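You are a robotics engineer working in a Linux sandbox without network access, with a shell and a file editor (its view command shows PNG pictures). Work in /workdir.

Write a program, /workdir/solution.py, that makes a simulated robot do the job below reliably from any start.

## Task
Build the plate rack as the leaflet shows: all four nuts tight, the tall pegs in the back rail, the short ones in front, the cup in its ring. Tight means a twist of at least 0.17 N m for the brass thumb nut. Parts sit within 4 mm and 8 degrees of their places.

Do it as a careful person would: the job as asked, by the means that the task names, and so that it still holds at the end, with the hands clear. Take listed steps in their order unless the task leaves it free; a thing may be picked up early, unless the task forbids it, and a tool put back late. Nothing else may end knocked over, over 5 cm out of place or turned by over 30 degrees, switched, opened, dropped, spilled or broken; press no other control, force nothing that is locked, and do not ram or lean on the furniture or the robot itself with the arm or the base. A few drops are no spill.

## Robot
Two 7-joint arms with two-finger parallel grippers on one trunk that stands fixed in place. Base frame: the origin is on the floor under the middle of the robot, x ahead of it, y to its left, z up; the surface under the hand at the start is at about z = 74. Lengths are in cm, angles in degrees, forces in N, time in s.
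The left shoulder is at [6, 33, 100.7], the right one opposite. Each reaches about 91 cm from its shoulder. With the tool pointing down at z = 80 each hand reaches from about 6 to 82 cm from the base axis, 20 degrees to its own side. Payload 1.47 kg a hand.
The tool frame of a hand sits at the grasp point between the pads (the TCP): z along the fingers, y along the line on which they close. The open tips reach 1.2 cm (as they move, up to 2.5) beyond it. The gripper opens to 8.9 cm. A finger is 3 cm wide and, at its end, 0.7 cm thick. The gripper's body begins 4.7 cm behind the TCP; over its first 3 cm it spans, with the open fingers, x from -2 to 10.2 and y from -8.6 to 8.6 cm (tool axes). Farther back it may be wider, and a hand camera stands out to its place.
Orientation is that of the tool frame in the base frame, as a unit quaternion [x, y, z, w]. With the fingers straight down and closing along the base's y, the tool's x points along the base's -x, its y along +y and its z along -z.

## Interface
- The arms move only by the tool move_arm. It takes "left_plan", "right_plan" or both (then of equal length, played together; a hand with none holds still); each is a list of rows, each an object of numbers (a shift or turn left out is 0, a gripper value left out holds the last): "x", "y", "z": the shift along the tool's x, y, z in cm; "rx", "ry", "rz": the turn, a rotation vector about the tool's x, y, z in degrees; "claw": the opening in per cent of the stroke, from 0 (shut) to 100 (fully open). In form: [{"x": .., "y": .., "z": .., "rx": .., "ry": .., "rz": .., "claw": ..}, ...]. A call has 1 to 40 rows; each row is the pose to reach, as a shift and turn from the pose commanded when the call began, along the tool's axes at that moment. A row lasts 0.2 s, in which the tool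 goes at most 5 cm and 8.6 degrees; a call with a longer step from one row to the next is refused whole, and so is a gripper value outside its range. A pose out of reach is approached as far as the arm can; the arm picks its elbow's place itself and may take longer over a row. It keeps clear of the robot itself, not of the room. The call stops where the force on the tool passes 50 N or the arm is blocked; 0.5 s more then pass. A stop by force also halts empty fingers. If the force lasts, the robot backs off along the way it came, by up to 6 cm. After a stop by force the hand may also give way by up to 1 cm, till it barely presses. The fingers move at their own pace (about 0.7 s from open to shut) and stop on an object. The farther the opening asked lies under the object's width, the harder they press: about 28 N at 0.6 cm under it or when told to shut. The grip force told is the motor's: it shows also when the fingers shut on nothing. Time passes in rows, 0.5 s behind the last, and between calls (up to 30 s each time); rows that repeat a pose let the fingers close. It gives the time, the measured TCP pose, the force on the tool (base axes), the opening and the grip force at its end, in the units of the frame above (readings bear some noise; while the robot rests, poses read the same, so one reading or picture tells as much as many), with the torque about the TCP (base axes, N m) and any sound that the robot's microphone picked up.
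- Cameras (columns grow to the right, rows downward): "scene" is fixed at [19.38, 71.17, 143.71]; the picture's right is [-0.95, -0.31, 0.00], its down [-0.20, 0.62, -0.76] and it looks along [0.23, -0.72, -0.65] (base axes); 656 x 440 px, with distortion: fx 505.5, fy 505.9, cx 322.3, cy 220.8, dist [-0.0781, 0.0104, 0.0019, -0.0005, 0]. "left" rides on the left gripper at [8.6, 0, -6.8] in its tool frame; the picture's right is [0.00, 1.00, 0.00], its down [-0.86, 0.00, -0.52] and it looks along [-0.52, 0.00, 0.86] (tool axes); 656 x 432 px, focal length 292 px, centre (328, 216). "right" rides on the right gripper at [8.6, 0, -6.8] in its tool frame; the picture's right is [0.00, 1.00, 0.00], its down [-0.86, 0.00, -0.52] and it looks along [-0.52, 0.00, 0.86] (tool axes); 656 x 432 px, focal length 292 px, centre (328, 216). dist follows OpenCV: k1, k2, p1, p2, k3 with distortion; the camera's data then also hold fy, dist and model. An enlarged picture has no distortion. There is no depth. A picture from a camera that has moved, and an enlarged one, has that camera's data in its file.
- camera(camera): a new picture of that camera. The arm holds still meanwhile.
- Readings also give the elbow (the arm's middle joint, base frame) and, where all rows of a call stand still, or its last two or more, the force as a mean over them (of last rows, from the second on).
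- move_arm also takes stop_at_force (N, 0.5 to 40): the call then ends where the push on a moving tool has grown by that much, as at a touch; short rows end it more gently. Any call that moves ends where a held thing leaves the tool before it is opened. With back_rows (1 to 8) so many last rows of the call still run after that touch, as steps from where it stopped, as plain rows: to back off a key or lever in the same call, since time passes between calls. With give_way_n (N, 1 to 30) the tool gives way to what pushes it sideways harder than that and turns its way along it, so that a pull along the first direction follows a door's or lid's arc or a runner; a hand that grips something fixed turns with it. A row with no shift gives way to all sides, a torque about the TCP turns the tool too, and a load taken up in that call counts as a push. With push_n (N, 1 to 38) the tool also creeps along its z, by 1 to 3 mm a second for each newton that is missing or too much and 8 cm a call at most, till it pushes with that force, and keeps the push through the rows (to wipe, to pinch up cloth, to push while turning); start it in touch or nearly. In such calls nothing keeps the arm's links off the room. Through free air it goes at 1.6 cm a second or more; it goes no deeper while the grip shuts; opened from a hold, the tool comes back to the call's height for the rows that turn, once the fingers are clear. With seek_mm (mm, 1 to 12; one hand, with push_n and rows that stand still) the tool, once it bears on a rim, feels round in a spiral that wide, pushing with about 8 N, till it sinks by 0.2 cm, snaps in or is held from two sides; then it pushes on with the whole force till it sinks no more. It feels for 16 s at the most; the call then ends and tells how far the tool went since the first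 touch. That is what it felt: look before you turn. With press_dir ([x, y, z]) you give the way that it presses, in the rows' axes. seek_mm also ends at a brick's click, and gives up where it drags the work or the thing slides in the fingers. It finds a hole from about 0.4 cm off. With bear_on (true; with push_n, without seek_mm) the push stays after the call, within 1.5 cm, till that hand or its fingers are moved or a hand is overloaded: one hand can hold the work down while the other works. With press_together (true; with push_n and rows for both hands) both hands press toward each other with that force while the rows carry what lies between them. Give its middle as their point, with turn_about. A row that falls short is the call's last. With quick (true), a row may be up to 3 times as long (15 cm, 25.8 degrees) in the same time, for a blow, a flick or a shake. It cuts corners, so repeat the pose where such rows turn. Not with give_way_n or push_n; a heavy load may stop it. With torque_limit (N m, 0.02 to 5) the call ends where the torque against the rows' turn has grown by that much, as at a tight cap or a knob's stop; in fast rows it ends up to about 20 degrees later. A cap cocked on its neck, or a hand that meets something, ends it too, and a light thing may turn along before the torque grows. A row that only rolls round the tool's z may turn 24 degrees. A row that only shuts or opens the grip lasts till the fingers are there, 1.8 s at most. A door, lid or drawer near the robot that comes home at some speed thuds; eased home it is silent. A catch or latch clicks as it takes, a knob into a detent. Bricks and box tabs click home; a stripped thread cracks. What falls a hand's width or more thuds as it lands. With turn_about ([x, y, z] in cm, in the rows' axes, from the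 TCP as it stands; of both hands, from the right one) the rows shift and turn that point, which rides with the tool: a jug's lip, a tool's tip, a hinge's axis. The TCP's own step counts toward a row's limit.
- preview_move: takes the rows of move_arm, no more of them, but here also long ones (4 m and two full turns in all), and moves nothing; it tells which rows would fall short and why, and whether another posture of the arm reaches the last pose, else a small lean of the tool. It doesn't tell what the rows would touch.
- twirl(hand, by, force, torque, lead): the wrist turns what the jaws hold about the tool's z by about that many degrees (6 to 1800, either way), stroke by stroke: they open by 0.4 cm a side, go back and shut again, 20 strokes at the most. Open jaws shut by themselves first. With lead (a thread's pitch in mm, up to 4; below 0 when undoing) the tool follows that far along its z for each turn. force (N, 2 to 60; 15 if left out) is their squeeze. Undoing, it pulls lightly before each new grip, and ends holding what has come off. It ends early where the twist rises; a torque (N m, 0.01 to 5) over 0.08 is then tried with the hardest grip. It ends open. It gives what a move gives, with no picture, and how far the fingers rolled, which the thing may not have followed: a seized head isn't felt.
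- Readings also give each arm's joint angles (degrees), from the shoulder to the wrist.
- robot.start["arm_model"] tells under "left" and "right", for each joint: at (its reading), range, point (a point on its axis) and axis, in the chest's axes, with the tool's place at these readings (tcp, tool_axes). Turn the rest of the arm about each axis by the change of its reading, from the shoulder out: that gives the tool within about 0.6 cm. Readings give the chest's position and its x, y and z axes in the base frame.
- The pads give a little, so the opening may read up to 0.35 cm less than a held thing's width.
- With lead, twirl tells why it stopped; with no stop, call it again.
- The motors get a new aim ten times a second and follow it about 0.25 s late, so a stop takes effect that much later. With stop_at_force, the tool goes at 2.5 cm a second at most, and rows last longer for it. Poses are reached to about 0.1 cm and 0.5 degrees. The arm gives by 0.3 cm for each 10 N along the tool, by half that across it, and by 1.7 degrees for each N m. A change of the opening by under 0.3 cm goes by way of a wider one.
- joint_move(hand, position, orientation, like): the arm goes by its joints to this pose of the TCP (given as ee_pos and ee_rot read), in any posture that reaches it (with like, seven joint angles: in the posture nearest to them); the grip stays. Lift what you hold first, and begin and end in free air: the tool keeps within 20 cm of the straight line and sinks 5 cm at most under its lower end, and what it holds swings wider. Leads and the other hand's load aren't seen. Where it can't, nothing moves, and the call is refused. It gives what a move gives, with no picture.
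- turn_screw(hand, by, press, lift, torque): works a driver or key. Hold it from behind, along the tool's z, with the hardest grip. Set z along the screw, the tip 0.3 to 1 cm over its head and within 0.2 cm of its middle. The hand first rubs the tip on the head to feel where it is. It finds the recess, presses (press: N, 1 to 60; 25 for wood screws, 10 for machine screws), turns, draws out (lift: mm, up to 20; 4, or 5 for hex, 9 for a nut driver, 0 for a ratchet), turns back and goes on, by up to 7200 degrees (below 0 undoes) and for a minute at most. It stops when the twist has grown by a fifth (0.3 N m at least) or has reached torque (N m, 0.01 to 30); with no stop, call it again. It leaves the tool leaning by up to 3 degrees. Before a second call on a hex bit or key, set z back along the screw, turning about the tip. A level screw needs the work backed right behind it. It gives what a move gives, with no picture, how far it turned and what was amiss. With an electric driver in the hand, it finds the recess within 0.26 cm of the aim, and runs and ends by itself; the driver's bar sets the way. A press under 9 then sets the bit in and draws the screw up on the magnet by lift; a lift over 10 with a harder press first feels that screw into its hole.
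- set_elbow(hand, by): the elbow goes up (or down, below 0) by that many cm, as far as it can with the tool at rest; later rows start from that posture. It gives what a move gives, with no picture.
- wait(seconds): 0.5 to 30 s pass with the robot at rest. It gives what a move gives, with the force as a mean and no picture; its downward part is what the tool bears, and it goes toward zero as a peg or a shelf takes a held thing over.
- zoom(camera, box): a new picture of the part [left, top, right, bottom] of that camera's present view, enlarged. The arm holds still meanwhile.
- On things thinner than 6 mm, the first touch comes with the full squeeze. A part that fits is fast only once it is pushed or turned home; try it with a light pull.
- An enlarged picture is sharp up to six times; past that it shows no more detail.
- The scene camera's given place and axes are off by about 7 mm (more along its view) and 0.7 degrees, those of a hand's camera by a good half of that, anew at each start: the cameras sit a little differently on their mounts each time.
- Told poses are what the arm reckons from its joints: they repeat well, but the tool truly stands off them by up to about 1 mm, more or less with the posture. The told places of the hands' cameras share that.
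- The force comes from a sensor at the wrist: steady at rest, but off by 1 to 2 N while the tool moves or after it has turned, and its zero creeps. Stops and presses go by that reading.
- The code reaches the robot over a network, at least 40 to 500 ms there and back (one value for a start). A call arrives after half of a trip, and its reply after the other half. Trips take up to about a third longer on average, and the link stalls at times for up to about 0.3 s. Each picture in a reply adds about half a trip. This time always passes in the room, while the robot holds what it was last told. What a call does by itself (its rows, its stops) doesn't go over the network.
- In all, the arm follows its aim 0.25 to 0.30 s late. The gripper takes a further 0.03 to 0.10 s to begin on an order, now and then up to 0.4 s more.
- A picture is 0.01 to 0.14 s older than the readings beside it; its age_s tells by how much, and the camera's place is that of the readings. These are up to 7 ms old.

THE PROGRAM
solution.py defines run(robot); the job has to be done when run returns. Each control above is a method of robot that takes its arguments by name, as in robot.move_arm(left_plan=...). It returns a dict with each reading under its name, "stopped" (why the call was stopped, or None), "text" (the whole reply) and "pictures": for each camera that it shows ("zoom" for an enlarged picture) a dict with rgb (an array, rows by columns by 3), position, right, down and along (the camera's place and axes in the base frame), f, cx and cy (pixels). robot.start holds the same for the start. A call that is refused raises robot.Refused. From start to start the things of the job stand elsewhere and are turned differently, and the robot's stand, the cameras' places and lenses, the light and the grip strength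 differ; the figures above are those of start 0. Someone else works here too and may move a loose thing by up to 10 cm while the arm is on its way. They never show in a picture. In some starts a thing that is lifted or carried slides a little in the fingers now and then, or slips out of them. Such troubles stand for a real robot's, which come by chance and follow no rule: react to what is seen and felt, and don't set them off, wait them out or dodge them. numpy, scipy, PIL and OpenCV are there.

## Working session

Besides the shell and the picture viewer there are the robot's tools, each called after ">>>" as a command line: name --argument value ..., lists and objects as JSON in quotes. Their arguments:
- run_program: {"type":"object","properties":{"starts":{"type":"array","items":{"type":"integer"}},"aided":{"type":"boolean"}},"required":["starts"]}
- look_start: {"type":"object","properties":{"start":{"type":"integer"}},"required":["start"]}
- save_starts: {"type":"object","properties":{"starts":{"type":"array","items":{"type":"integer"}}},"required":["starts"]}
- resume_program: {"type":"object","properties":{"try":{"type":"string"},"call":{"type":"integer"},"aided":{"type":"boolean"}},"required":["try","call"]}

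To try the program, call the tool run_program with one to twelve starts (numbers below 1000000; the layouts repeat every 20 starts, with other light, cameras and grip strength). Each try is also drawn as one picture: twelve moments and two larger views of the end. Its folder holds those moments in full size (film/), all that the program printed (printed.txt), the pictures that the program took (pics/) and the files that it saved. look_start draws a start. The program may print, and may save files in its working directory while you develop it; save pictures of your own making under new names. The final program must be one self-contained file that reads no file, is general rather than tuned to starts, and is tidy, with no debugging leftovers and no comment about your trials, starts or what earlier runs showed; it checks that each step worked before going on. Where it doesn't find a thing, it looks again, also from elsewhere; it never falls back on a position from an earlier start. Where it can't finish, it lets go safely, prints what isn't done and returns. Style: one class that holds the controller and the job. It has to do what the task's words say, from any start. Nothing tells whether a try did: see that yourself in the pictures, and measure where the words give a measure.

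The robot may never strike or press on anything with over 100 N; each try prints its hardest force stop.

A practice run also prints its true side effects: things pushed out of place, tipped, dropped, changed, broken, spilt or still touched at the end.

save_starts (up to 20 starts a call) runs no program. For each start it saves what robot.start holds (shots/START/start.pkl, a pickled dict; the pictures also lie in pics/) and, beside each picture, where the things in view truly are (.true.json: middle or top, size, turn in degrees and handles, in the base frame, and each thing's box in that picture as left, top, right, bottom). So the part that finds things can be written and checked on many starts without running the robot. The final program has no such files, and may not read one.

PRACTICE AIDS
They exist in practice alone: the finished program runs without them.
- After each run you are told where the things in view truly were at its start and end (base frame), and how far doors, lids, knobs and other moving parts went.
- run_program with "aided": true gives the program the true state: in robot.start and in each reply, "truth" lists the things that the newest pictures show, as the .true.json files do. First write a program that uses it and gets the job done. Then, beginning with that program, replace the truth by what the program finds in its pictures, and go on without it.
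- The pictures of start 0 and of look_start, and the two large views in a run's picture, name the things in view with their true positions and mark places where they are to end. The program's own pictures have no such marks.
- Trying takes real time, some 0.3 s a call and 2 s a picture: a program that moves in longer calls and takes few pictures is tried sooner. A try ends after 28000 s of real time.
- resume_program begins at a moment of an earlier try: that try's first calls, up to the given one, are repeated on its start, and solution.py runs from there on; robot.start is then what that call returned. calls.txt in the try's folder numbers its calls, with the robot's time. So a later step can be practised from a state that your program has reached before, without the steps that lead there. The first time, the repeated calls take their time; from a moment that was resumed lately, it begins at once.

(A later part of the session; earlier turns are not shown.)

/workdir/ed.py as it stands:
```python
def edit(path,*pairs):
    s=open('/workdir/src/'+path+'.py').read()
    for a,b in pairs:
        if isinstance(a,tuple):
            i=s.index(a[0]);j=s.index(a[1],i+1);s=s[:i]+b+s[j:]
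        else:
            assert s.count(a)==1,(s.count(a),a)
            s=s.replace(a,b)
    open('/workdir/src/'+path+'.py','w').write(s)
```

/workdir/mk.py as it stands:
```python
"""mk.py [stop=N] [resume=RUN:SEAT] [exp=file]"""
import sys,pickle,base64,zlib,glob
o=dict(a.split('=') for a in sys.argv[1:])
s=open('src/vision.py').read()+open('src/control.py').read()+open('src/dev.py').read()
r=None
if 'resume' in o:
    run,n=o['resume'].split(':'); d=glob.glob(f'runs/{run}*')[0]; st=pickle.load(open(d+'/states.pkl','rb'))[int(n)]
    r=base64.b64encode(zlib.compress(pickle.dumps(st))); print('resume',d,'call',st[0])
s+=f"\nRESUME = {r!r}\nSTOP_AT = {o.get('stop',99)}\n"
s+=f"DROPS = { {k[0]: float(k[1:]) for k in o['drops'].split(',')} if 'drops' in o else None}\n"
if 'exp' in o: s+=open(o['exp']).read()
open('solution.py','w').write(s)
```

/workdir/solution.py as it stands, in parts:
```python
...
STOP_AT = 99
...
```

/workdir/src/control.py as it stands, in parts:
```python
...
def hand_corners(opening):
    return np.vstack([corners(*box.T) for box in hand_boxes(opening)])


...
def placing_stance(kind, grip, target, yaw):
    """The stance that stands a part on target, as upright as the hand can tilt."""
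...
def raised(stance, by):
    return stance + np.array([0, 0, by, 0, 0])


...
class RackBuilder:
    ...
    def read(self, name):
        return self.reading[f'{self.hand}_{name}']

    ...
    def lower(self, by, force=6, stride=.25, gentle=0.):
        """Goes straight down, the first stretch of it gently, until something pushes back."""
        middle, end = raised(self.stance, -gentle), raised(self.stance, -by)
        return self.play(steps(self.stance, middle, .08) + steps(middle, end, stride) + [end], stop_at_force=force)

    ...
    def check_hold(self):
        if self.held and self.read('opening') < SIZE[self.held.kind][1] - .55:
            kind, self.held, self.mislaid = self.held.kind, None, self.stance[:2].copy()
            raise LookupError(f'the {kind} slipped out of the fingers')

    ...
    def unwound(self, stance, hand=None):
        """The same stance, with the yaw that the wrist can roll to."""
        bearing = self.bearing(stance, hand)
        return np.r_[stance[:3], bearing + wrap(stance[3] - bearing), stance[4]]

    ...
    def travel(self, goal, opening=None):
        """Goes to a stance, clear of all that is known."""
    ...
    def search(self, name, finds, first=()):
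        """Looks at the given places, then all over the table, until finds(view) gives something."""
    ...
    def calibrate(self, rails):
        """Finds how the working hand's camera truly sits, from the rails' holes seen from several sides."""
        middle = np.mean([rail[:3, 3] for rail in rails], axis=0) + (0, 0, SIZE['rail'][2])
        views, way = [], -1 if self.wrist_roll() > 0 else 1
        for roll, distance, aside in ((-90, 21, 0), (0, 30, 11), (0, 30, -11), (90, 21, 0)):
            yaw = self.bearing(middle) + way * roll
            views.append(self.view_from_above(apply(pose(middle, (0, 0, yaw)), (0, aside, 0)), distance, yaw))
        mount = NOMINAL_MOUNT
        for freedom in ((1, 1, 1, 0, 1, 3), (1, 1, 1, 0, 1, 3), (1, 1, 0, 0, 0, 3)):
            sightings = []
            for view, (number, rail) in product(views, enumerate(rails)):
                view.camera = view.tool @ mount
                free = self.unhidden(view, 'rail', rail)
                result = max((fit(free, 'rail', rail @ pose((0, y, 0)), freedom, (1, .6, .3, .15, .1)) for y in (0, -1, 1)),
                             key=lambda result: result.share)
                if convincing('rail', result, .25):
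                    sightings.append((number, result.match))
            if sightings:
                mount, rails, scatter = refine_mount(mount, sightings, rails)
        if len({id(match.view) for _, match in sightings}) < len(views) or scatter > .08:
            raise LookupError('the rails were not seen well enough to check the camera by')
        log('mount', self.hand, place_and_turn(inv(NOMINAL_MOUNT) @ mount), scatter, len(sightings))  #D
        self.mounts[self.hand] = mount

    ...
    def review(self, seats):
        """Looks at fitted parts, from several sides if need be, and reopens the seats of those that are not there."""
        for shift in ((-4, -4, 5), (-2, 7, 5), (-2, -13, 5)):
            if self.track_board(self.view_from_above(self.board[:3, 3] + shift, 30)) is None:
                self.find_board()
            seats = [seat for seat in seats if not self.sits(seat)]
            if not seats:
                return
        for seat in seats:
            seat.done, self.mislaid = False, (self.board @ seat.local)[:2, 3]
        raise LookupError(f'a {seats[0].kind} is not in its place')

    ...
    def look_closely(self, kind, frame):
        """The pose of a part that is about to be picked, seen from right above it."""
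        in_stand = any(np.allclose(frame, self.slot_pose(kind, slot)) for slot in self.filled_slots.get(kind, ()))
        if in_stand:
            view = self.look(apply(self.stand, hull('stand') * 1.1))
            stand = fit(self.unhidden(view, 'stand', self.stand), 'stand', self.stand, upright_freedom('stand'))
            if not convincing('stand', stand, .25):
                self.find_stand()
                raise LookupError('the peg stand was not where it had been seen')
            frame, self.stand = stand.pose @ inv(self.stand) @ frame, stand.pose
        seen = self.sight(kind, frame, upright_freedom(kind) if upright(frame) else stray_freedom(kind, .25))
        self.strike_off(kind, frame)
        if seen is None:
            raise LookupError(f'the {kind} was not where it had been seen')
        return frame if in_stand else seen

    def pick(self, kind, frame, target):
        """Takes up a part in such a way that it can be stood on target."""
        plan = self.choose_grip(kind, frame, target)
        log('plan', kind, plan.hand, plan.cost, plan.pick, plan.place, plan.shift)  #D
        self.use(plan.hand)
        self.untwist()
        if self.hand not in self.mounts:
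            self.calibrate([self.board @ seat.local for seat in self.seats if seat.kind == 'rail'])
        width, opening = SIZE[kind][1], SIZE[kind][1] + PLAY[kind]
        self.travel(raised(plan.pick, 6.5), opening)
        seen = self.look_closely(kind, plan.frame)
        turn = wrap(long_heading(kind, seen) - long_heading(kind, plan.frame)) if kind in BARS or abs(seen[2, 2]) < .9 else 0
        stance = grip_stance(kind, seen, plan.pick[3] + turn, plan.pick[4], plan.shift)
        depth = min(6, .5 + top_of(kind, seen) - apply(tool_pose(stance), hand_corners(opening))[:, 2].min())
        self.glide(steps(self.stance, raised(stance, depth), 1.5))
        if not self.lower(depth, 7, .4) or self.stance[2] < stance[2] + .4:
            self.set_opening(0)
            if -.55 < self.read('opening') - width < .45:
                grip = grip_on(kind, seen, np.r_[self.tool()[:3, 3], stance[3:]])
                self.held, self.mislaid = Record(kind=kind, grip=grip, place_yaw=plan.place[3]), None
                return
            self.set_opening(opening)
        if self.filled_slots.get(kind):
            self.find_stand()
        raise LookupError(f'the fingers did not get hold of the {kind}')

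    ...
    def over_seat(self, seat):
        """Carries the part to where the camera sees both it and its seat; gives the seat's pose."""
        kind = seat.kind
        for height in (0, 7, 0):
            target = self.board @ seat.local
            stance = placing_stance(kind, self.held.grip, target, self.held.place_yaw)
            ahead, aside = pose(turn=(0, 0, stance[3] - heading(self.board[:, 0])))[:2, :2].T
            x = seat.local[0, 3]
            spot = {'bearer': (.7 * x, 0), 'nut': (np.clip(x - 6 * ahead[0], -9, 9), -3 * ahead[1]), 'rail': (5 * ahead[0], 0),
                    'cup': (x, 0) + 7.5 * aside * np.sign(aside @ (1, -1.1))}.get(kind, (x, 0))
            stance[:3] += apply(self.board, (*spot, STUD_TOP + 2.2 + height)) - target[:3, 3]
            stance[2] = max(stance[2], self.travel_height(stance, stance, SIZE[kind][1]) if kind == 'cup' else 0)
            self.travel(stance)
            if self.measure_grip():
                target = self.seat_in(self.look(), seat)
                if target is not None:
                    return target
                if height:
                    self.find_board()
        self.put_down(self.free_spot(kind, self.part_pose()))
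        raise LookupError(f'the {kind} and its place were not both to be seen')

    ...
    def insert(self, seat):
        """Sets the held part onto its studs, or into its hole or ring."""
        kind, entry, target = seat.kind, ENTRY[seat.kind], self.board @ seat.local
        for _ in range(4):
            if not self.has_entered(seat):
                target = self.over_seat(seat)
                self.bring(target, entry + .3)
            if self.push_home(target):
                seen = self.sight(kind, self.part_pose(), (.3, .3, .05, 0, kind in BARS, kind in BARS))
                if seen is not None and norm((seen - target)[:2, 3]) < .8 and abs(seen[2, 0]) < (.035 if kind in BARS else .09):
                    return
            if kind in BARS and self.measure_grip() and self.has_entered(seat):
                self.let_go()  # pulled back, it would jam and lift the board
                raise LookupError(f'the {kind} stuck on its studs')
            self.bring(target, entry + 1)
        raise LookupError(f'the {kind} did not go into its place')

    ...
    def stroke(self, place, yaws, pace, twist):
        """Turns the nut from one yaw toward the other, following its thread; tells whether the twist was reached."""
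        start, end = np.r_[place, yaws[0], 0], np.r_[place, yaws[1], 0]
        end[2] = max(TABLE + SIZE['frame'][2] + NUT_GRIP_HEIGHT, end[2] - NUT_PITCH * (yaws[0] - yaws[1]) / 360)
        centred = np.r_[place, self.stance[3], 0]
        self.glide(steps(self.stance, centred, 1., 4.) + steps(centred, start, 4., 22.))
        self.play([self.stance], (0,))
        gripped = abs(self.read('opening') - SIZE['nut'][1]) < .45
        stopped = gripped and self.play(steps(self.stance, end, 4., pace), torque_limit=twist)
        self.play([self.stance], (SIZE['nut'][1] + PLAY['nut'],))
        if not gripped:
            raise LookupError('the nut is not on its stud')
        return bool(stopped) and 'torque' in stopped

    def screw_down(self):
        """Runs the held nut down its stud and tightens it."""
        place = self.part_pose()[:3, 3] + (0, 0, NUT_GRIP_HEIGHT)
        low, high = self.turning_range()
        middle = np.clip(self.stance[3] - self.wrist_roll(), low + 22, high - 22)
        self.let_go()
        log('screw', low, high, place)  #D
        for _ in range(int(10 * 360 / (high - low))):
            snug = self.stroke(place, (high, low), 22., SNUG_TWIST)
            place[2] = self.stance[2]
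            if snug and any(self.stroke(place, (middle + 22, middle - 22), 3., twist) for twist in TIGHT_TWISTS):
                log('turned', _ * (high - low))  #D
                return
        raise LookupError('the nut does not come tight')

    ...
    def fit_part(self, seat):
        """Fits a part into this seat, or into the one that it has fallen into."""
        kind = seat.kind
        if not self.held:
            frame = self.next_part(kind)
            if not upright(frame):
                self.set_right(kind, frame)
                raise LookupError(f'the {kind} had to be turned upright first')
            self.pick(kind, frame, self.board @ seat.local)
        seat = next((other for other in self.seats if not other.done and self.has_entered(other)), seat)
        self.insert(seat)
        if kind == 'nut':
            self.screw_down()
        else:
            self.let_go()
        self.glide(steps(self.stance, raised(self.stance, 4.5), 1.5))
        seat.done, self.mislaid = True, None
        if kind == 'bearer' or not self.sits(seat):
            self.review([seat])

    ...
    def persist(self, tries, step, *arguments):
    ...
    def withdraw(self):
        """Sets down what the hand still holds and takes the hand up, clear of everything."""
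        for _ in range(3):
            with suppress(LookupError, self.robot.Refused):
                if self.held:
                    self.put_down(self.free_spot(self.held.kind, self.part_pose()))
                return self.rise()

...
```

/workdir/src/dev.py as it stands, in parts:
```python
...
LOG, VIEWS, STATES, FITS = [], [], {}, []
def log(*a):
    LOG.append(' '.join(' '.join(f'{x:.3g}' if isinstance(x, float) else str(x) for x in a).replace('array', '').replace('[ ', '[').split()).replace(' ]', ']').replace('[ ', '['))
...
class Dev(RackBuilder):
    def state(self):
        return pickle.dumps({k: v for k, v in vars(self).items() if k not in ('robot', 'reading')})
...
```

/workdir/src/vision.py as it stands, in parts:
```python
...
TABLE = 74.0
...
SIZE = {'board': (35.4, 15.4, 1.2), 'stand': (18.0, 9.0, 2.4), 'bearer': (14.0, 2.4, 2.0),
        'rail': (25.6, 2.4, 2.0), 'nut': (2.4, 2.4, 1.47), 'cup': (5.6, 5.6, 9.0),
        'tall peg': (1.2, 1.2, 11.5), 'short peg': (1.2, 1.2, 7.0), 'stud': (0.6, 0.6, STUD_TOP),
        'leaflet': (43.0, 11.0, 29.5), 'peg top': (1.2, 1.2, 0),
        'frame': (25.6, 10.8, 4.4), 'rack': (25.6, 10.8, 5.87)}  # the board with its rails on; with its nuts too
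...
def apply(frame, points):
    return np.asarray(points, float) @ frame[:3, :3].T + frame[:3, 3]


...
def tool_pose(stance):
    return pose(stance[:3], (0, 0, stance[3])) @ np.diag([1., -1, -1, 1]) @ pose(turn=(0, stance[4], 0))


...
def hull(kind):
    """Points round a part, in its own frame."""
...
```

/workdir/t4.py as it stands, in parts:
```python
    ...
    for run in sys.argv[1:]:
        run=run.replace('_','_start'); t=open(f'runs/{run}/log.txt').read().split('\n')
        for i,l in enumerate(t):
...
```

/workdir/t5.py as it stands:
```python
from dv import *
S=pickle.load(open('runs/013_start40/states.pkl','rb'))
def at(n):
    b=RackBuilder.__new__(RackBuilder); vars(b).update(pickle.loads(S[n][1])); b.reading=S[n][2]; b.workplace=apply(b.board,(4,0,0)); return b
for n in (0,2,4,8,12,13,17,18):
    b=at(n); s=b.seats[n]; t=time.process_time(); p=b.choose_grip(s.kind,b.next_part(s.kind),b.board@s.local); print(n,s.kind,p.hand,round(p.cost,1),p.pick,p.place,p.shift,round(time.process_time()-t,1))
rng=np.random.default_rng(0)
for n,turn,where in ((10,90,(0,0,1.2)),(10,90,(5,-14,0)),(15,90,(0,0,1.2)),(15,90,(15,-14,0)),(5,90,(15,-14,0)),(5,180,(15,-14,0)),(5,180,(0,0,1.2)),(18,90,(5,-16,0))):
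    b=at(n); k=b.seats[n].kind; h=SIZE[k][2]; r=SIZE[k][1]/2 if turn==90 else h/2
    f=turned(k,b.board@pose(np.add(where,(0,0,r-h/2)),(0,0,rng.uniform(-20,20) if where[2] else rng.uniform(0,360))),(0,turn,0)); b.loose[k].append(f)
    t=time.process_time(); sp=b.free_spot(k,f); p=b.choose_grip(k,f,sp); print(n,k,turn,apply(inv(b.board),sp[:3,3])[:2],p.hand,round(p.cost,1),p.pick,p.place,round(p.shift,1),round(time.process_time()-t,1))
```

```bash
cd /workdir && python3 - <<'E'
from ed import edit
edit('control',
("""    stance[:3] = target[:3, 3] - (tool_pose(stance) @ grip)[:3, 3]
    return stance
""","""    stance[:3] = target[:3, 3] - (tool_pose(stance) @ grip)[:3, 3]
    load = np.vstack([apply(grip, hull(kind)), hand_corners(SIZE[kind][1])])
    return raised(stance, max(0, TABLE - apply(tool_pose(stance), load)[:, 2].min()))
"""),
(("        kind, grip = self.held.kind, self.held.grip\n        stance = self.unwound(placing","        self.lower(3.5, 4"),
"""        self.travel(raised(self.unwound(placing_stance(self.held.kind, self.held.grip, spot, self.held.place_yaw)), 1.5))
"""))
E
cat > exp_rec.py <<'E'
def EXPERIMENT(b):
    if not b.mounts: b.persist(4, b.survey)
    for n, seat in enumerate(b.seats):
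        if seat.done: continue
        if n >= STOP_AT: break
        STATES[n] = (b.robot.n, b.state(), {k: v for k, v in b.reading.items() if k not in ('pictures', 'truth', 'text')}); log('==== SEAT', n, 'call', b.robot.n)
        rng = b.robot.rng
        b.robot.drop = [int(rng.random() < .25), rng.random()] if rng.random() < DROPS.get(seat.kind[0], 0) else None
        try:
            with contextlib.redirect_stdout(None):
                while not seat.done: b.persist(9, b.fit_part, seat)
        except RuntimeError as e:
            print('FAIL', n, e); log('FAIL', e); b.withdraw()
            if n < 4: return
    try: b.review([s for s in b.seats[4:] if s.done])
    except LookupError as e: print(e)
    b.withdraw()
import contextlib
E
python3 t5.py | grep 180; python3 mk.py exp=exp_rec.py drops=b.4,r.4,n.5,t.35,s.35,c.9
```

```text
5 nut 180 [ 12.79 -15.85] left 33.4 [  38.47   -5.01   77.03 -107.4   -32.  ] [ 36.63  -1.32  76.33 -90.    68.  ] 0 0.6
5 nut 180 [-25.8   -0.52] left 40.5 [  52.77    9.69   78.23 -161.73  -32.  ] [ 52.63  37.    76.33 -90.    68.  ] 0 0.7
```

>>> run_program --starts '[41,43,44,46,51,54,58,59]' --aided true

```text
start 41: the program ran to its end; ended at 4537 s after 1676 calls; force stops 0; side effects: none; picture: runs/015_start41/film.png
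truly, at the start (base frame, cm): blue drip board middle [47.3, 24.9, 76.8], turned -91.0 degrees; notched bearer middle [33.6, 54.4, 75.0], turned -60.0 degrees; peg rail middle [27.2, 23.2, 75.0], turned -82.0 degrees; notched bearer middle [59.1, 53.8, 75.0], turned -96.0 degrees; peg rail middle [36.2, 35.4, 75.0], turned -89.0 degrees; short peg middle [59.7, -6.0, 77.9], turned -104.0 degrees; short peg middle [56.2, -5.1, 77.9], turned -104.0 degrees; short peg middle [52.7, -4.2, 77.9], turned -104.0 degrees; short peg middle [49.2, -3.4, 77.9], turned -104.0 degrees; short peg middle [45.7, -2.5, 77.9], turned -104.0 degrees; tall peg middle [58.3, -11.4, 80.1], turned -104.0 degrees; tall peg middle [54.8, -10.5, 80.1], turned -104.0 degrees; tall peg middle [51.3, -9.7, 80.1], turned -104.0 degrees; tall peg middle [47.8, -8.8, 80.1], turned -104.0 degrees; tall peg middle [44.3, -7.9, 80.1], turned -104.0 degrees; cutlery cup middle [28.4, 41.8, 78.5], turned 104.0 degrees
truly, at the end (base frame, cm): blue drip board middle [47.2, 24.9, 76.8], turned -91.0 degrees; notched bearer middle [47.0, 17.7, 76.2], turned -91.0 degrees; peg rail middle [51.5, 28.9, 77.4], turned -91.0 degrees; notched bearer middle [47.5, 40.2, 76.2], turned -91.0 degrees; peg rail middle [43.1, 29.1, 77.4], turned -91.0 degrees; short peg middle [42.9, 22.3, 80.3], turned 35.0 degrees; short peg middle [43.0, 25.7, 80.3], turned -171.0 degrees; short peg middle [43.1, 29.1, 80.3], turned 179.0 degrees; short peg middle [43.1, 32.4, 80.3], turned 179.0 degrees; short peg middle [43.2, 35.9, 80.3], turned 179.0 degrees; tall peg middle [51.3, 22.1, 82.5], turned -131.0 degrees; tall peg middle [51.4, 25.5, 82.5], turned -173.0 degrees; tall peg middle [51.5, 28.9, 82.5], turned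 -157.0 degrees; tall peg middle [51.6, 32.3, 82.5], turned 178.0 degrees; tall peg middle [51.6, 35.7, 82.5], turned -170.0 degrees; cutlery cup middle [37.4, 27.5, 78.7], turned 65.0 degrees
FAIL 7 a step went wrong time and again
FAIL 18 no cup is to be seen

start 43: the program ran to its end; ended at 2445 s after 1089 calls; force stops 0; side effects: none; picture: runs/015_start43/film.png
truly, at the start (base frame, cm): blue drip board middle [44.8, 16.4, 76.8], turned -90.0 degrees; notched bearer middle [43.8, 40.2, 75.0], turned 102.0 degrees; peg rail middle [26.3, 26.6, 75.0], turned -87.0 degrees; notched bearer middle [49.2, 48.5, 75.0], turned 77.0 degrees; peg rail middle [32.6, 17.3, 75.0], turned -88.0 degrees; short peg middle [55.0, -10.1, 77.9], turned -109.0 degrees; short peg middle [51.6, -8.9, 77.9], turned -109.0 degrees; short peg middle [48.2, -7.8, 77.9], turned -109.0 degrees; short peg middle [44.8, -6.6, 77.9], turned -109.0 degrees; short peg middle [41.4, -5.4, 77.9], turned -109.0 degrees; tall peg middle [53.2, -15.4, 80.1], turned -109.0 degrees; tall peg middle [49.8, -14.2, 80.1], turned -109.0 degrees; tall peg middle [46.4, -13.1, 80.1], turned -109.0 degrees; tall peg middle [43.0, -11.9, 80.1], turned -109.0 degrees; tall peg middle [39.6, -10.7, 80.1], turned -109.0 degrees; cutlery cup middle [33.2, 50.8, 78.5], turned -104.0 degrees
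truly, at the end (base frame, cm): blue drip board middle [46.0, 17.1, 76.8], turned -95.0 degrees; notched bearer middle [45.4, 10.0, 76.2], turned 85.0 degrees; peg rail middle [50.6, 20.7, 77.4], turned -95.0 degrees; notched bearer middle [47.4, 32.2, 76.2], turned 85.0 degrees; peg rail middle [42.2, 21.4, 77.4], turned -95.0 degrees; short peg middle [55.0, -10.2, 77.9], turned -109.0 degrees; short peg middle [51.6, -9.0, 77.9], turned -109.0 degrees; short peg middle [48.2, -7.8, 77.9], turned -109.0 degrees; short peg middle [44.8, -6.6, 77.9], turned -109.0 degrees; short peg middle [41.4, -5.4, 77.9], turned -109.0 degrees; tall peg middle [50.6, 20.7, 82.5], turned -152.0 degrees; tall peg middle [48.9, 22.6, 75.8], turned -177.0 degrees; tall peg middle [50.9, 24.1, 82.5], turned 163.0 degrees; tall peg middle [51.2, 27.5, 82.5], turned 163.0 degrees; tall peg middle [50.3, 17.3, 82.5], turned 141.0 degrees; cutlery cup middle [33.2, 50.8, 78.5], turned -104.0 degrees
FAIL 12 a step went wrong time and again
FAIL 13 a step went wrong time and again
FAIL 14 a step went wrong time and again
FAIL 15 a step went wrong time and again
FAIL 16 a step went wrong time and again
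FAIL 17 a step went wrong time and again
FAIL 18 a step went wrong time and again
the arm did not get to where it was sent

start 44: the program ran to its end; ended at 1325 s after 728 calls; force stops 0; side effects: none; picture: runs/015_start44/film.png
truly, at the start (base frame, cm): blue drip board middle [50.0, 8.9, 76.8], turned -93.0 degrees; notched bearer middle [48.7, 31.5, 75.0], turned -86.0 degrees; peg rail middle [32.3, 13.4, 75.0], turned -97.0 degrees; notched bearer middle [49.4, 41.8, 75.0], turned -84.0 degrees; peg rail middle [38.1, 10.7, 75.0], turned -91.0 degrees; short peg middle [57.8, -21.6, 77.9], turned -119.0 degrees; short peg middle [54.6, -19.9, 77.9], turned -119.0 degrees; short peg middle [51.5, -18.2, 77.9], turned -119.0 degrees; short peg middle [48.3, -16.4, 77.9], turned -119.0 degrees; short peg middle [45.2, -14.7, 77.9], turned -119.0 degrees; tall peg middle [55.1, -26.5, 80.1], turned -119.0 degrees; tall peg middle [52.0, -24.8, 80.1], turned -119.0 degrees; tall peg middle [48.8, -23.1, 80.1], turned -119.0 degrees; tall peg middle [45.6, -21.4, 80.1], turned -119.0 degrees; tall peg middle [42.5, -19.6, 80.1], turned -119.0 degrees; cutlery cup middle [35.9, 39.8, 78.5], turned -112.0 degrees
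truly, at the end (base frame, cm): blue drip board middle [49.8, 9.1, 76.8], turned -93.0 degrees; notched bearer middle [49.4, 1.9, 76.2], turned -94.0 degrees; peg rail middle [54.3, 12.9, 77.4], turned -93.0 degrees; notched bearer middle [50.7, 24.2, 76.2], turned -93.0 degrees; peg rail middle [45.8, 13.4, 77.4], turned -94.0 degrees; short peg middle [45.7, 10.0, 80.3], turned -4.0 degrees; short peg middle [45.8, 13.4, 80.3], turned -18.0 degrees; short peg middle [35.5, 11.9, 74.6], turned 45.0 degrees; short peg middle [46.0, 16.8, 80.3], turned -3.0 degrees; short peg middle [46.2, 20.2, 80.3], turned -4.0 degrees; tall peg middle [53.9, 6.1, 82.5], turned -16.0 degrees; tall peg middle [54.0, 9.5, 82.5], turned 177.0 degrees; tall peg middle [54.2, 12.9, 82.5], turned 121.0 degrees; tall peg middle [54.5, 16.3, 82.5], turned 176.0 degrees; tall peg middle [54.7, 19.7, 82.5], turned 177.0 degrees; cutlery cup middle [49.0, -4.5, 79.7], turned -131.0 degrees
FAIL 17 a step went wrong time and again

start 46: the program ran to its end; ended at 215 s after 102 calls; force stops 0; side effects: none; picture: runs/015_start46/film.png
truly, at the start (base frame, cm): blue drip board middle [51.4, 6.6, 76.8], turned -91.0 degrees; notched bearer middle [48.5, 27.7, 75.0], turned -92.0 degrees; peg rail middle [30.2, 16.4, 75.0], turned -91.0 degrees; notched bearer middle [56.0, 37.8, 75.0], turned 101.0 degrees; peg rail middle [38.3, 9.8, 75.0], turned -99.0 degrees; short peg middle [56.0, -17.6, 77.9], turned -74.0 degrees; short peg middle [52.5, -18.6, 77.9], turned -74.0 degrees; short peg middle [49.1, -19.6, 77.9], turned -74.0 degrees; short peg middle [45.6, -20.5, 77.9], turned -74.0 degrees; short peg middle [42.1, -21.5, 77.9], turned -74.0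 degrees; tall peg middle [57.5, -23.0, 80.1], turned -74.0 degrees; tall peg middle [54.0, -24.0, 80.1], turned -74.0 degrees; tall peg middle [50.6, -25.0, 80.1], turned -74.0 degrees; tall peg middle [47.1, -25.9, 80.1], turned -74.0 degrees; tall peg middle [43.7, -26.9, 80.1], turned -74.0 degrees; cutlery cup middle [39.2, 36.6, 78.5], turned -98.0 degrees
truly, at the end (base frame, cm): blue drip board middle [51.4, 6.6, 76.8], turned -91.0 degrees; notched bearer middle [51.3, -0.6, 76.2], turned -91.0 degrees; peg rail middle [30.2, 16.4, 75.0], turned -91.0 degrees; notched bearer middle [51.6, 17.4, 76.2], turned -89.0 degrees; peg rail middle [38.3, 9.8, 75.0], turned -99.0 degrees; short peg middle [56.0, -17.6, 77.9], turned -74.0 degrees; short peg middle [52.5, -18.6, 77.9], turned -74.0 degrees; short peg middle [49.1, -19.6, 77.9], turned -74.0 degrees; short peg middle [45.6, -20.5, 77.9], turned -74.0 degrees; short peg middle [42.1, -21.5, 77.9], turned -74.0 degrees; tall peg middle [57.5, -23.0, 80.1], turned -74.0 degrees; tall peg middle [54.0, -24.0, 80.1], turned -74.0 degrees; tall peg middle [50.6, -25.0, 80.1], turned -74.0 degrees; tall peg middle [47.1, -25.9, 80.1], turned -74.0 degrees; tall peg middle [43.7, -26.9, 80.1], turned -74.0 degrees; cutlery cup middle [39.2, 36.6, 78.5], turned -98.0 degrees
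FAIL 1 no bearer is to be seen

start 51: the program ran to its end; ended at 2062 s after 1269 calls; force stops 0; side effects: none; picture: runs/015_start51/film.png
truly, at the start (base frame, cm): blue drip board middle [55.4, 11.5, 76.8], turned -88.0 degrees; notched bearer middle [53.1, 37.8, 75.0], turned -43.0 degrees; peg rail middle [35.3, 18.5, 75.0], turned -89.0 degrees; notched bearer middle [52.3, 47.5, 75.0], turned -96.0 degrees; peg rail middle [42.8, 16.8, 75.0], turned -85.0 degrees; short peg middle [60.6, -18.7, 77.9], turned -124.0 degrees; short peg middle [57.6, -16.7, 77.9], turned -124.0 degrees; short peg middle [54.6, -14.7, 77.9], turned -124.0 degrees; short peg middle [51.6, -12.7, 77.9], turned -124.0 degrees; short peg middle [48.6, -10.7, 77.9], turned -124.0 degrees; tall peg middle [57.5, -23.4, 80.1], turned -124.0 degrees; tall peg middle [54.5, -21.4, 80.1], turned -124.0 degrees; tall peg middle [51.5, -19.4, 80.1], turned -124.0 degrees; tall peg middle [48.5, -17.4, 80.1], turned -124.0 degrees; tall peg middle [45.5, -15.4, 80.1], turned -124.0 degrees; cutlery cup middle [38.2, 40.1, 78.5], turned 32.0 degrees
truly, at the end (base frame, cm): blue drip board middle [55.0, 11.5, 76.8], turned -87.0 degrees; notched bearer middle [55.3, 4.3, 76.2], turned -87.0 degrees; peg rail middle [58.9, 15.7, 77.4], turned -87.0 degrees; notched bearer middle [54.2, 26.7, 76.2], turned -87.0 degrees; peg rail middle [50.5, 15.3, 77.4], turned -87.0 degrees; short peg middle [60.6, -18.7, 77.9], turned -124.0 degrees; short peg middle [57.6, -16.7, 77.9], turned -124.0 degrees; short peg middle [54.6, -14.7, 77.9], turned -124.0 degrees; short peg middle [51.6, -12.7, 77.9], turned -124.0 degrees; short peg middle [48.6, -10.7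, 77.9], turned -124.0 degrees; tall peg middle [57.5, -23.4, 80.1], turned -124.0 degrees; tall peg middle [54.5, -21.4, 80.1], turned -124.0 degrees; tall peg middle [51.5, -19.4, 80.1], turned -124.0 degrees; tall peg middle [48.5, -17.4, 80.1], turned -124.0 degrees; tall peg middle [45.5, -15.4, 80.1], turned -124.0 degrees; cutlery cup middle [38.2, 40.1, 78.5], turned 32.0 degrees
FAIL 7 a step went wrong time and again
FAIL 8 a step went wrong time and again
FAIL 9 a step went wrong time and again
FAIL 10 a step went wrong time and again
FAIL 11 a step went wrong time and again
FAIL 12 a step went wrong time and again
FAIL 13 a step went wrong time and again
FAIL 14 a step went wrong time and again
FAIL 15 a step went wrong time and again
FAIL 16 a step went wrong time and again
FAIL 17 a step went wrong time and again
FAIL 18 a step went wrong time and again

start 54: the program ran to its end; ended at 1676 s after 1024 calls; force stops 0; side effects: pr nut0 on the floor; picture: runs/015_start54/film.png
truly, at the start (base frame, cm): blue drip board middle [46.3, 24.9, 76.8], turned -89.0 degrees; notched bearer middle [52.8, 52.3, 75.0], turned 77.0 degrees; peg rail middle [26.5, 24.2, 75.0], turned -97.0 degrees; notched bearer middle [35.3, 55.9, 75.0], turned 69.0 degrees; peg rail middle [33.7, 21.4, 75.0], turned -87.0 degrees; short peg middle [54.8, -0.6, 77.9], turned -64.0 degrees; short peg middle [51.5, -2.1, 77.9], turned -64.0 degrees; short peg middle [48.3, -3.7, 77.9], turned -64.0 degrees; short peg middle [45.1, -5.2, 77.9], turned -64.0 degrees; short peg middle [41.8, -6.8, 77.9], turned -64.0 degrees; tall peg middle [57.2, -5.6, 80.1], turned -64.0 degrees; tall peg middle [54.0, -7.2, 80.1], turned -64.0 degrees; tall peg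 middle [50.7, -8.7, 80.1], turned -64.0 degrees; tall peg middle [47.5, -10.3, 80.1], turned -64.0 degrees; tall peg middle [44.2, -11.8, 80.1], turned -64.0 degrees; cutlery cup middle [28.5, 47.5, 78.5], turned -88.0 degrees
truly, at the end (base frame, cm): blue drip board middle [46.3, 24.9, 76.8], turned -89.0 degrees; notched bearer middle [46.0, 40.0, 76.2], turned 91.0 degrees; peg rail middle [50.4, 29.0, 77.4], turned -89.0 degrees; notched bearer middle [46.4, 17.7, 76.2], turned 91.0 degrees; peg rail middle [45.9, 39.8, 78.4], turned -108.0 degrees; short peg middle [54.8, -0.6, 77.9], turned -64.0 degrees; short peg middle [51.5, -2.1, 77.9], turned -64.0 degrees; short peg middle [48.3, -3.7, 77.9], turned -64.0 degrees; short peg middle [45.1, -5.2, 77.9], turned -64.0 degrees; short peg middle [41.8, -6.8, 77.9], turned -64.0 degrees; tall peg middle [57.2, -5.6, 80.1], turned -64.0 degrees; tall peg middle [54.0, -7.2, 80.1], turned -64.0 degrees; tall peg middle [50.7, -8.7, 80.1], turned -64.0 degrees; tall peg middle [47.5, -10.3, 80.1], turned -64.0 degrees; tall peg middle [44.2, -11.8, 80.1], turned -64.0 degrees; cutlery cup middle [28.5, 47.5, 78.5], turned -88.0 degrees
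FAIL 4 a step went wrong time and again
FAIL 5 a step went wrong time and again
FAIL 6 a step went wrong time and again
FAIL 7 a step went wrong time and again
FAIL 8 a step went wrong time and again
FAIL 9 a step went wrong time and again
FAIL 10 a step went wrong time and again
FAIL 11 a step went wrong time and again
FAIL 12 a step went wrong time and again
FAIL 13 a step went wrong time and again
FAIL 14 a step went wrong time and again
FAIL 15 a step went wrong time and again
FAIL 16 a step went wrong time and again
FAIL 17 a step went wrong time and again
FAIL 18 a step went wrong time and again
the arm did not get to where it was sent

start 58: the program ran to its end; ended at 1517 s after 720 calls; force stops 0; side effects: none; picture: runs/015_start58/film.png
truly, at the start (base frame, cm): blue drip board middle [61.9, 18.6, 76.8], turned -87.0 degrees; notched bearer middle [41.4, 46.0, 75.0], turned 178.0 degrees; peg rail middle [41.6, 18.9, 75.0], turned -83.0 degrees; notched bearer middle [64.1, 48.3, 75.0], turned 109.0 degrees; peg rail middle [49.9, 20.7, 75.0], turned -89.0 degrees; short peg middle [63.9, -7.3, 77.9], turned -73.0 degrees; short peg middle [60.5, -8.4, 77.9], turned -73.0 degrees; short peg middle [57.1, -9.5, 77.9], turned -73.0 degrees; short peg middle [53.6, -10.5, 77.9], turned -73.0 degrees; short peg middle [50.2, -11.6, 77.9], turned -73.0 degrees; tall peg middle [65.6, -12.6, 80.1], turned -73.0 degrees; tall peg middle [62.2, -13.7, 80.1], turned -73.0 degrees; tall peg middle [58.7, -14.8, 80.1], turned -73.0 degrees; tall peg middle [55.3, -15.9, 80.1], turned -73.0 degrees; tall peg middle [51.9, -16.9, 80.1], turned -73.0 degrees; cutlery cup middle [48.9, 47.3, 78.5], turned -97.0 degrees
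truly, at the end (base frame, cm): blue drip board middle [61.7, 18.6, 76.8], turned -87.0 degrees; notched bearer middle [62.1, 11.5, 76.2], turned 93.0 degrees; peg rail middle [65.8, 22.8, 77.4], turned -87.0 degrees; notched bearer middle [61.0, 33.7, 76.2], turned 93.0 degrees; peg rail middle [57.4, 22.4, 77.4], turned -87.0 degrees; short peg middle [57.7, 15.5, 80.3], turned -118.0 degrees; short peg middle [57.5, 18.9, 80.3], turned -153.0 degrees; short peg middle [57.3, 22.4, 80.3], turned -177.0 degrees; short peg middle [57.2, 25.8, 80.3], turned -155.0 degrees; short peg middle [57.1, 29.1, 80.3], turned -56.0 degrees; tall peg middle [65.9, 19.4, 82.5], turned -118.0 degrees; tall peg middle [66.1, 16.0, 82.5], turned -117.0 degrees; tall peg middle [65.8, 22.8, 82.5], turned -177.0 degrees; tall peg middle [65.6, 26.2, 82.5], turned -165.0 degrees; tall peg middle [65.4, 29.6, 82.5], turned -166.0 degrees; cutlery cup middle [62.4, 5.1, 79.7], turned 173.0 degrees

start 59: the program ran to its end; ended at 756 s after 289 calls; force stops 0; side effects: none; picture: runs/015_start59/film.png
truly, at the start (base frame, cm): blue drip board middle [46.5, 5.8, 76.8], turned -90.0 degrees; notched bearer middle [41.4, 27.5, 75.0], turned 94.0 degrees; peg rail middle [25.8, 9.4, 75.0], turned -94.0 degrees; notched bearer middle [47.4, 35.4, 75.0], turned -91.0 degrees; peg rail middle [31.1, 13.6, 75.0], turned -90.0 degrees; short peg middle [48.1, -17.4, 77.9], turned -91.0 degrees; short peg middle [44.5, -17.3, 77.9], turned -91.0 degrees; short peg middle [40.9, -17.3, 77.9], turned -91.0 degrees; short peg middle [37.3, -17.2, 77.9], turned -91.0 degrees; short peg middle [33.7, -17.1, 77.9], turned -91.0 degrees; tall peg middle [48.0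, -23.0, 80.1], turned -91.0 degrees; tall peg middle [44.4, -22.9, 80.1], turned -91.0 degrees; tall peg middle [40.8, -22.9, 80.1], turned -91.0 degrees; tall peg middle [37.2, -22.8, 80.1], turned -91.0 degrees; tall peg middle [33.6, -22.7, 80.1], turned -91.0 degrees; cutlery cup middle [30.9, 35.9, 78.5], turned -160.0 degrees
truly, at the end (base frame, cm): blue drip board middle [46.5, 5.8, 76.8], turned -91.0 degrees; notched bearer middle [46.5, -1.4, 76.2], turned 90.0 degrees; peg rail middle [50.8, 9.8, 77.4], turned -91.0 degrees; notched bearer middle [46.7, 21.0, 76.2], turned -90.0 degrees; peg rail middle [30.6, 13.6, 75.0], turned -90.0 degrees; short peg middle [48.1, -17.4, 77.9], turned -91.0 degrees; short peg middle [44.5, -17.3, 77.9], turned -91.0 degrees; short peg middle [40.9, -17.3, 77.9], turned -91.0 degrees; short peg middle [37.3, -17.2, 77.9], turned -91.0 degrees; short peg middle [33.7, -17.1, 77.9], turned -91.0 degrees; tall peg middle [48.0, -23.0, 80.1], turned -91.0 degrees; tall peg middle [44.4, -22.9, 80.1], turned -91.0 degrees; tall peg middle [40.8, -22.9, 80.1], turned -91.0 degrees; tall peg middle [37.2, -22.8, 80.1], turned -91.0 degrees; tall peg middle [33.6, -22.7, 80.1], turned -91.0 degrees; cutlery cup middle [30.9, 35.9, 78.5], turned -160.0 degrees
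FAIL 3 a step went wrong time and again
```

```bash
cd /workdir && cat > ev.py <<'E'
"""ev.py run ... : compact story of every seat with trouble"""
import sys,re,itertools,glob
AB={'slipped out':'slip','turned upright':'UP','not where it had':'moved','did not get hold':'miss','did not get to':'noreach','held up':'heldup','no room':'noroom','not both':'unseen','not in its place':'notinplace','stuck':'stuck','did not go into':'nofit','not on its stud':'nostud','come tight':'loose','check the camera':'calib'}
runs=[d for a in sys.argv[1:] for d in sorted(glob.glob('runs/'+(a.replace('_','_start') if '_' in a else a+'_*')))]
for run in runs:
    out=[];fails=0
    for seg in ('-1 \n'+open(f'{run}/log.txt').read()).split('==== SEAT '):
        ev=[]
        for l in seg.split('\n'):
            if l.startswith('DROP'): ev.append('D')
            elif l.startswith('TROUBLE'): ev.append(next((v for k,v in AB.items() if k in l),l))
            elif l.startswith('strays 1'): ev.append('s')
            elif l.startswith('strays 2'):
                m=re.search(r'\[\(\[([^\]]*)\]',l)
                if m: x=m.group(1).split(); ev.append(f'(z{float(x[2]):.1f} u{float(x[3]):.1f} {x[4]})')
                else: ev.append('x')
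            elif l.startswith('plan') and float(re.search(r'(left|right) (\S+)',l).group(2))>25: ev.append('c'+re.search(r'(left|right) (\S+)',l).group(2))
            elif l.startswith('FAIL'): ev.append('FAIL')
            elif l.startswith('Traceback'): ev.append('CRASH')
        s=' '.join(k+(f'*{n}' if n>1 else '') for k,n in ((k,len(list(g))) for k,g in itertools.groupby(ev)))
        fails=fails+1 if 'FAIL' in ev else 0
        if ev and fails<2: out.append(f'  {seg.split()[0]}: '+s.replace('D slip','D')[:330])
    print(run[5:],*(['\n'+'\n'.join(out)] if out else ['clean']))
E
python3 ev.py 015
```

```text
Traceback (most recent call last):
  File "/workdir/ev.py", line 15, in <module>
    if m: x=m.group(1).split(); ev.append(f'(z{float(x[2]):.1f} u{float(x[3]):.1f} {x[4]})')
                                               ~~~~~^^^^^^
ValueError: could not convert string to float: '77.39,'
```

```bash
cd /workdir; ls; cat ev.py; wc -l src/*.py src_013/*.py; cat mk.py
```

```text
base.py
cal003.pkl
cal008.pkl
ctx.sh
drops.py
dv.py
e1.py
e2.py
e3.py
ed.py
ev.py
exp_drop.py
exp_rec.py
lay.py
lg.py
m1.py
m2.py
m3.py
mk.py
mont.py
p1.py
p2.py
p3.py
pics
runs
seg.sh
shots
show.py
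solution.py
src
src_013
start0
t1.py
t2.py
t3.py
t4.py
t5.py
util.py
"""ev.py run ... : compact story of every seat with trouble"""
import sys,re,itertools,glob
AB={'slipped out':'slip','turned upright':'UP','not where it had':'moved','did not get hold':'miss','did not get to':'noreach','held up':'heldup','no room':'noroom','not both':'unseen','not in its place':'notinplace','stuck':'stuck','did not go into':'nofit','not on its stud':'nostud','come tight':'loose','check the camera':'calib'}
runs=[d for a in sys.argv[1:] for d in sorted(glob.glob('runs/'+(a.replace('_','_start') if '_' in a else a+'_*')))]
for run in runs:
    out=[];fails=0
    for seg in ('-1 \n'+open(f'{run}/log.txt').read()).split('==== SEAT '):
        ev=[]
        for l in seg.split('\n'):
            if l.startswith('DROP'): ev.append('D')
            elif l.startswith('TROUBLE'): ev.append(next((v for k,v in AB.items() if k in l),l))
            elif l.startswith('strays 1'): ev.append('s')
            elif l.startswith('strays 2'):
                m=re.search(r'\[\(\[([^\]]*)\]',l)
                if m: x=m.group(1).split(); ev.append(f'(z{float(x[2]):.1f} u{float(x[3]):.1f} {x[4]})')
                else: ev.append('x')
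            elif l.startswith('plan') and float(re.search(r'(left|right) (\S+)',l).group(2))>25: ev.append('c'+re.search(r'(left|right) (\S+)',l).group(2))
            elif l.startswith('FAIL'): ev.append('FAIL')
            elif l.startswith('Traceback'): ev.append('CRASH')
        s=' '.join(k+(f'*{n}' if n>1 else '') for k,n in ((k,len(list(g))) for k,g in itertools.groupby(ev)))
        fails=fails+1 if 'FAIL' in ev else 0
        if ev and fails<2: out.append(f'  {seg.split()[0]}: '+s.replace('D slip','D')[:330])
    print(run[5:],*(['\n'+'\n'.join(out)] if out else ['clean']))
   102 src/collect.py
   943 src/control.py
    65 src/dev.py
   490 src/vision.py
   102 src_013/collect.py
   765 src_013/control.py
    62 src_013/dev.py
   379 src_013/vision.py
  2908 total
"""mk.py [stop=N] [resume=RUN:SEAT] [exp=file]"""
import sys,pickle,base64,zlib,glob
o=dict(a.split('=') for a in sys.argv[1:])
s=open('src/vision.py').read()+open('src/control.py').read()+open('src/dev.py').read()
r=None
if 'resume' in o:
    run,n=o['resume'].split(':'); d=glob.glob(f'runs/{run}*')[0]; st=pickle.load(open(d+'/states.pkl','rb'))[int(n)]
    r=base64.b64encode(zlib.compress(pickle.dumps(st))); print('resume',d,'call',st[0])
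s+=f"\nRESUME = {r!r}\nSTOP_AT = {o.get('stop',99)}\n"
s+=f"DROPS = { {k[0]: float(k[1:]) for k in o['drops'].split(',')} if 'drops' in o else None}\n"
if 'exp' in o: s+=open(o['exp']).read()
open('solution.py','w').write(s)
```

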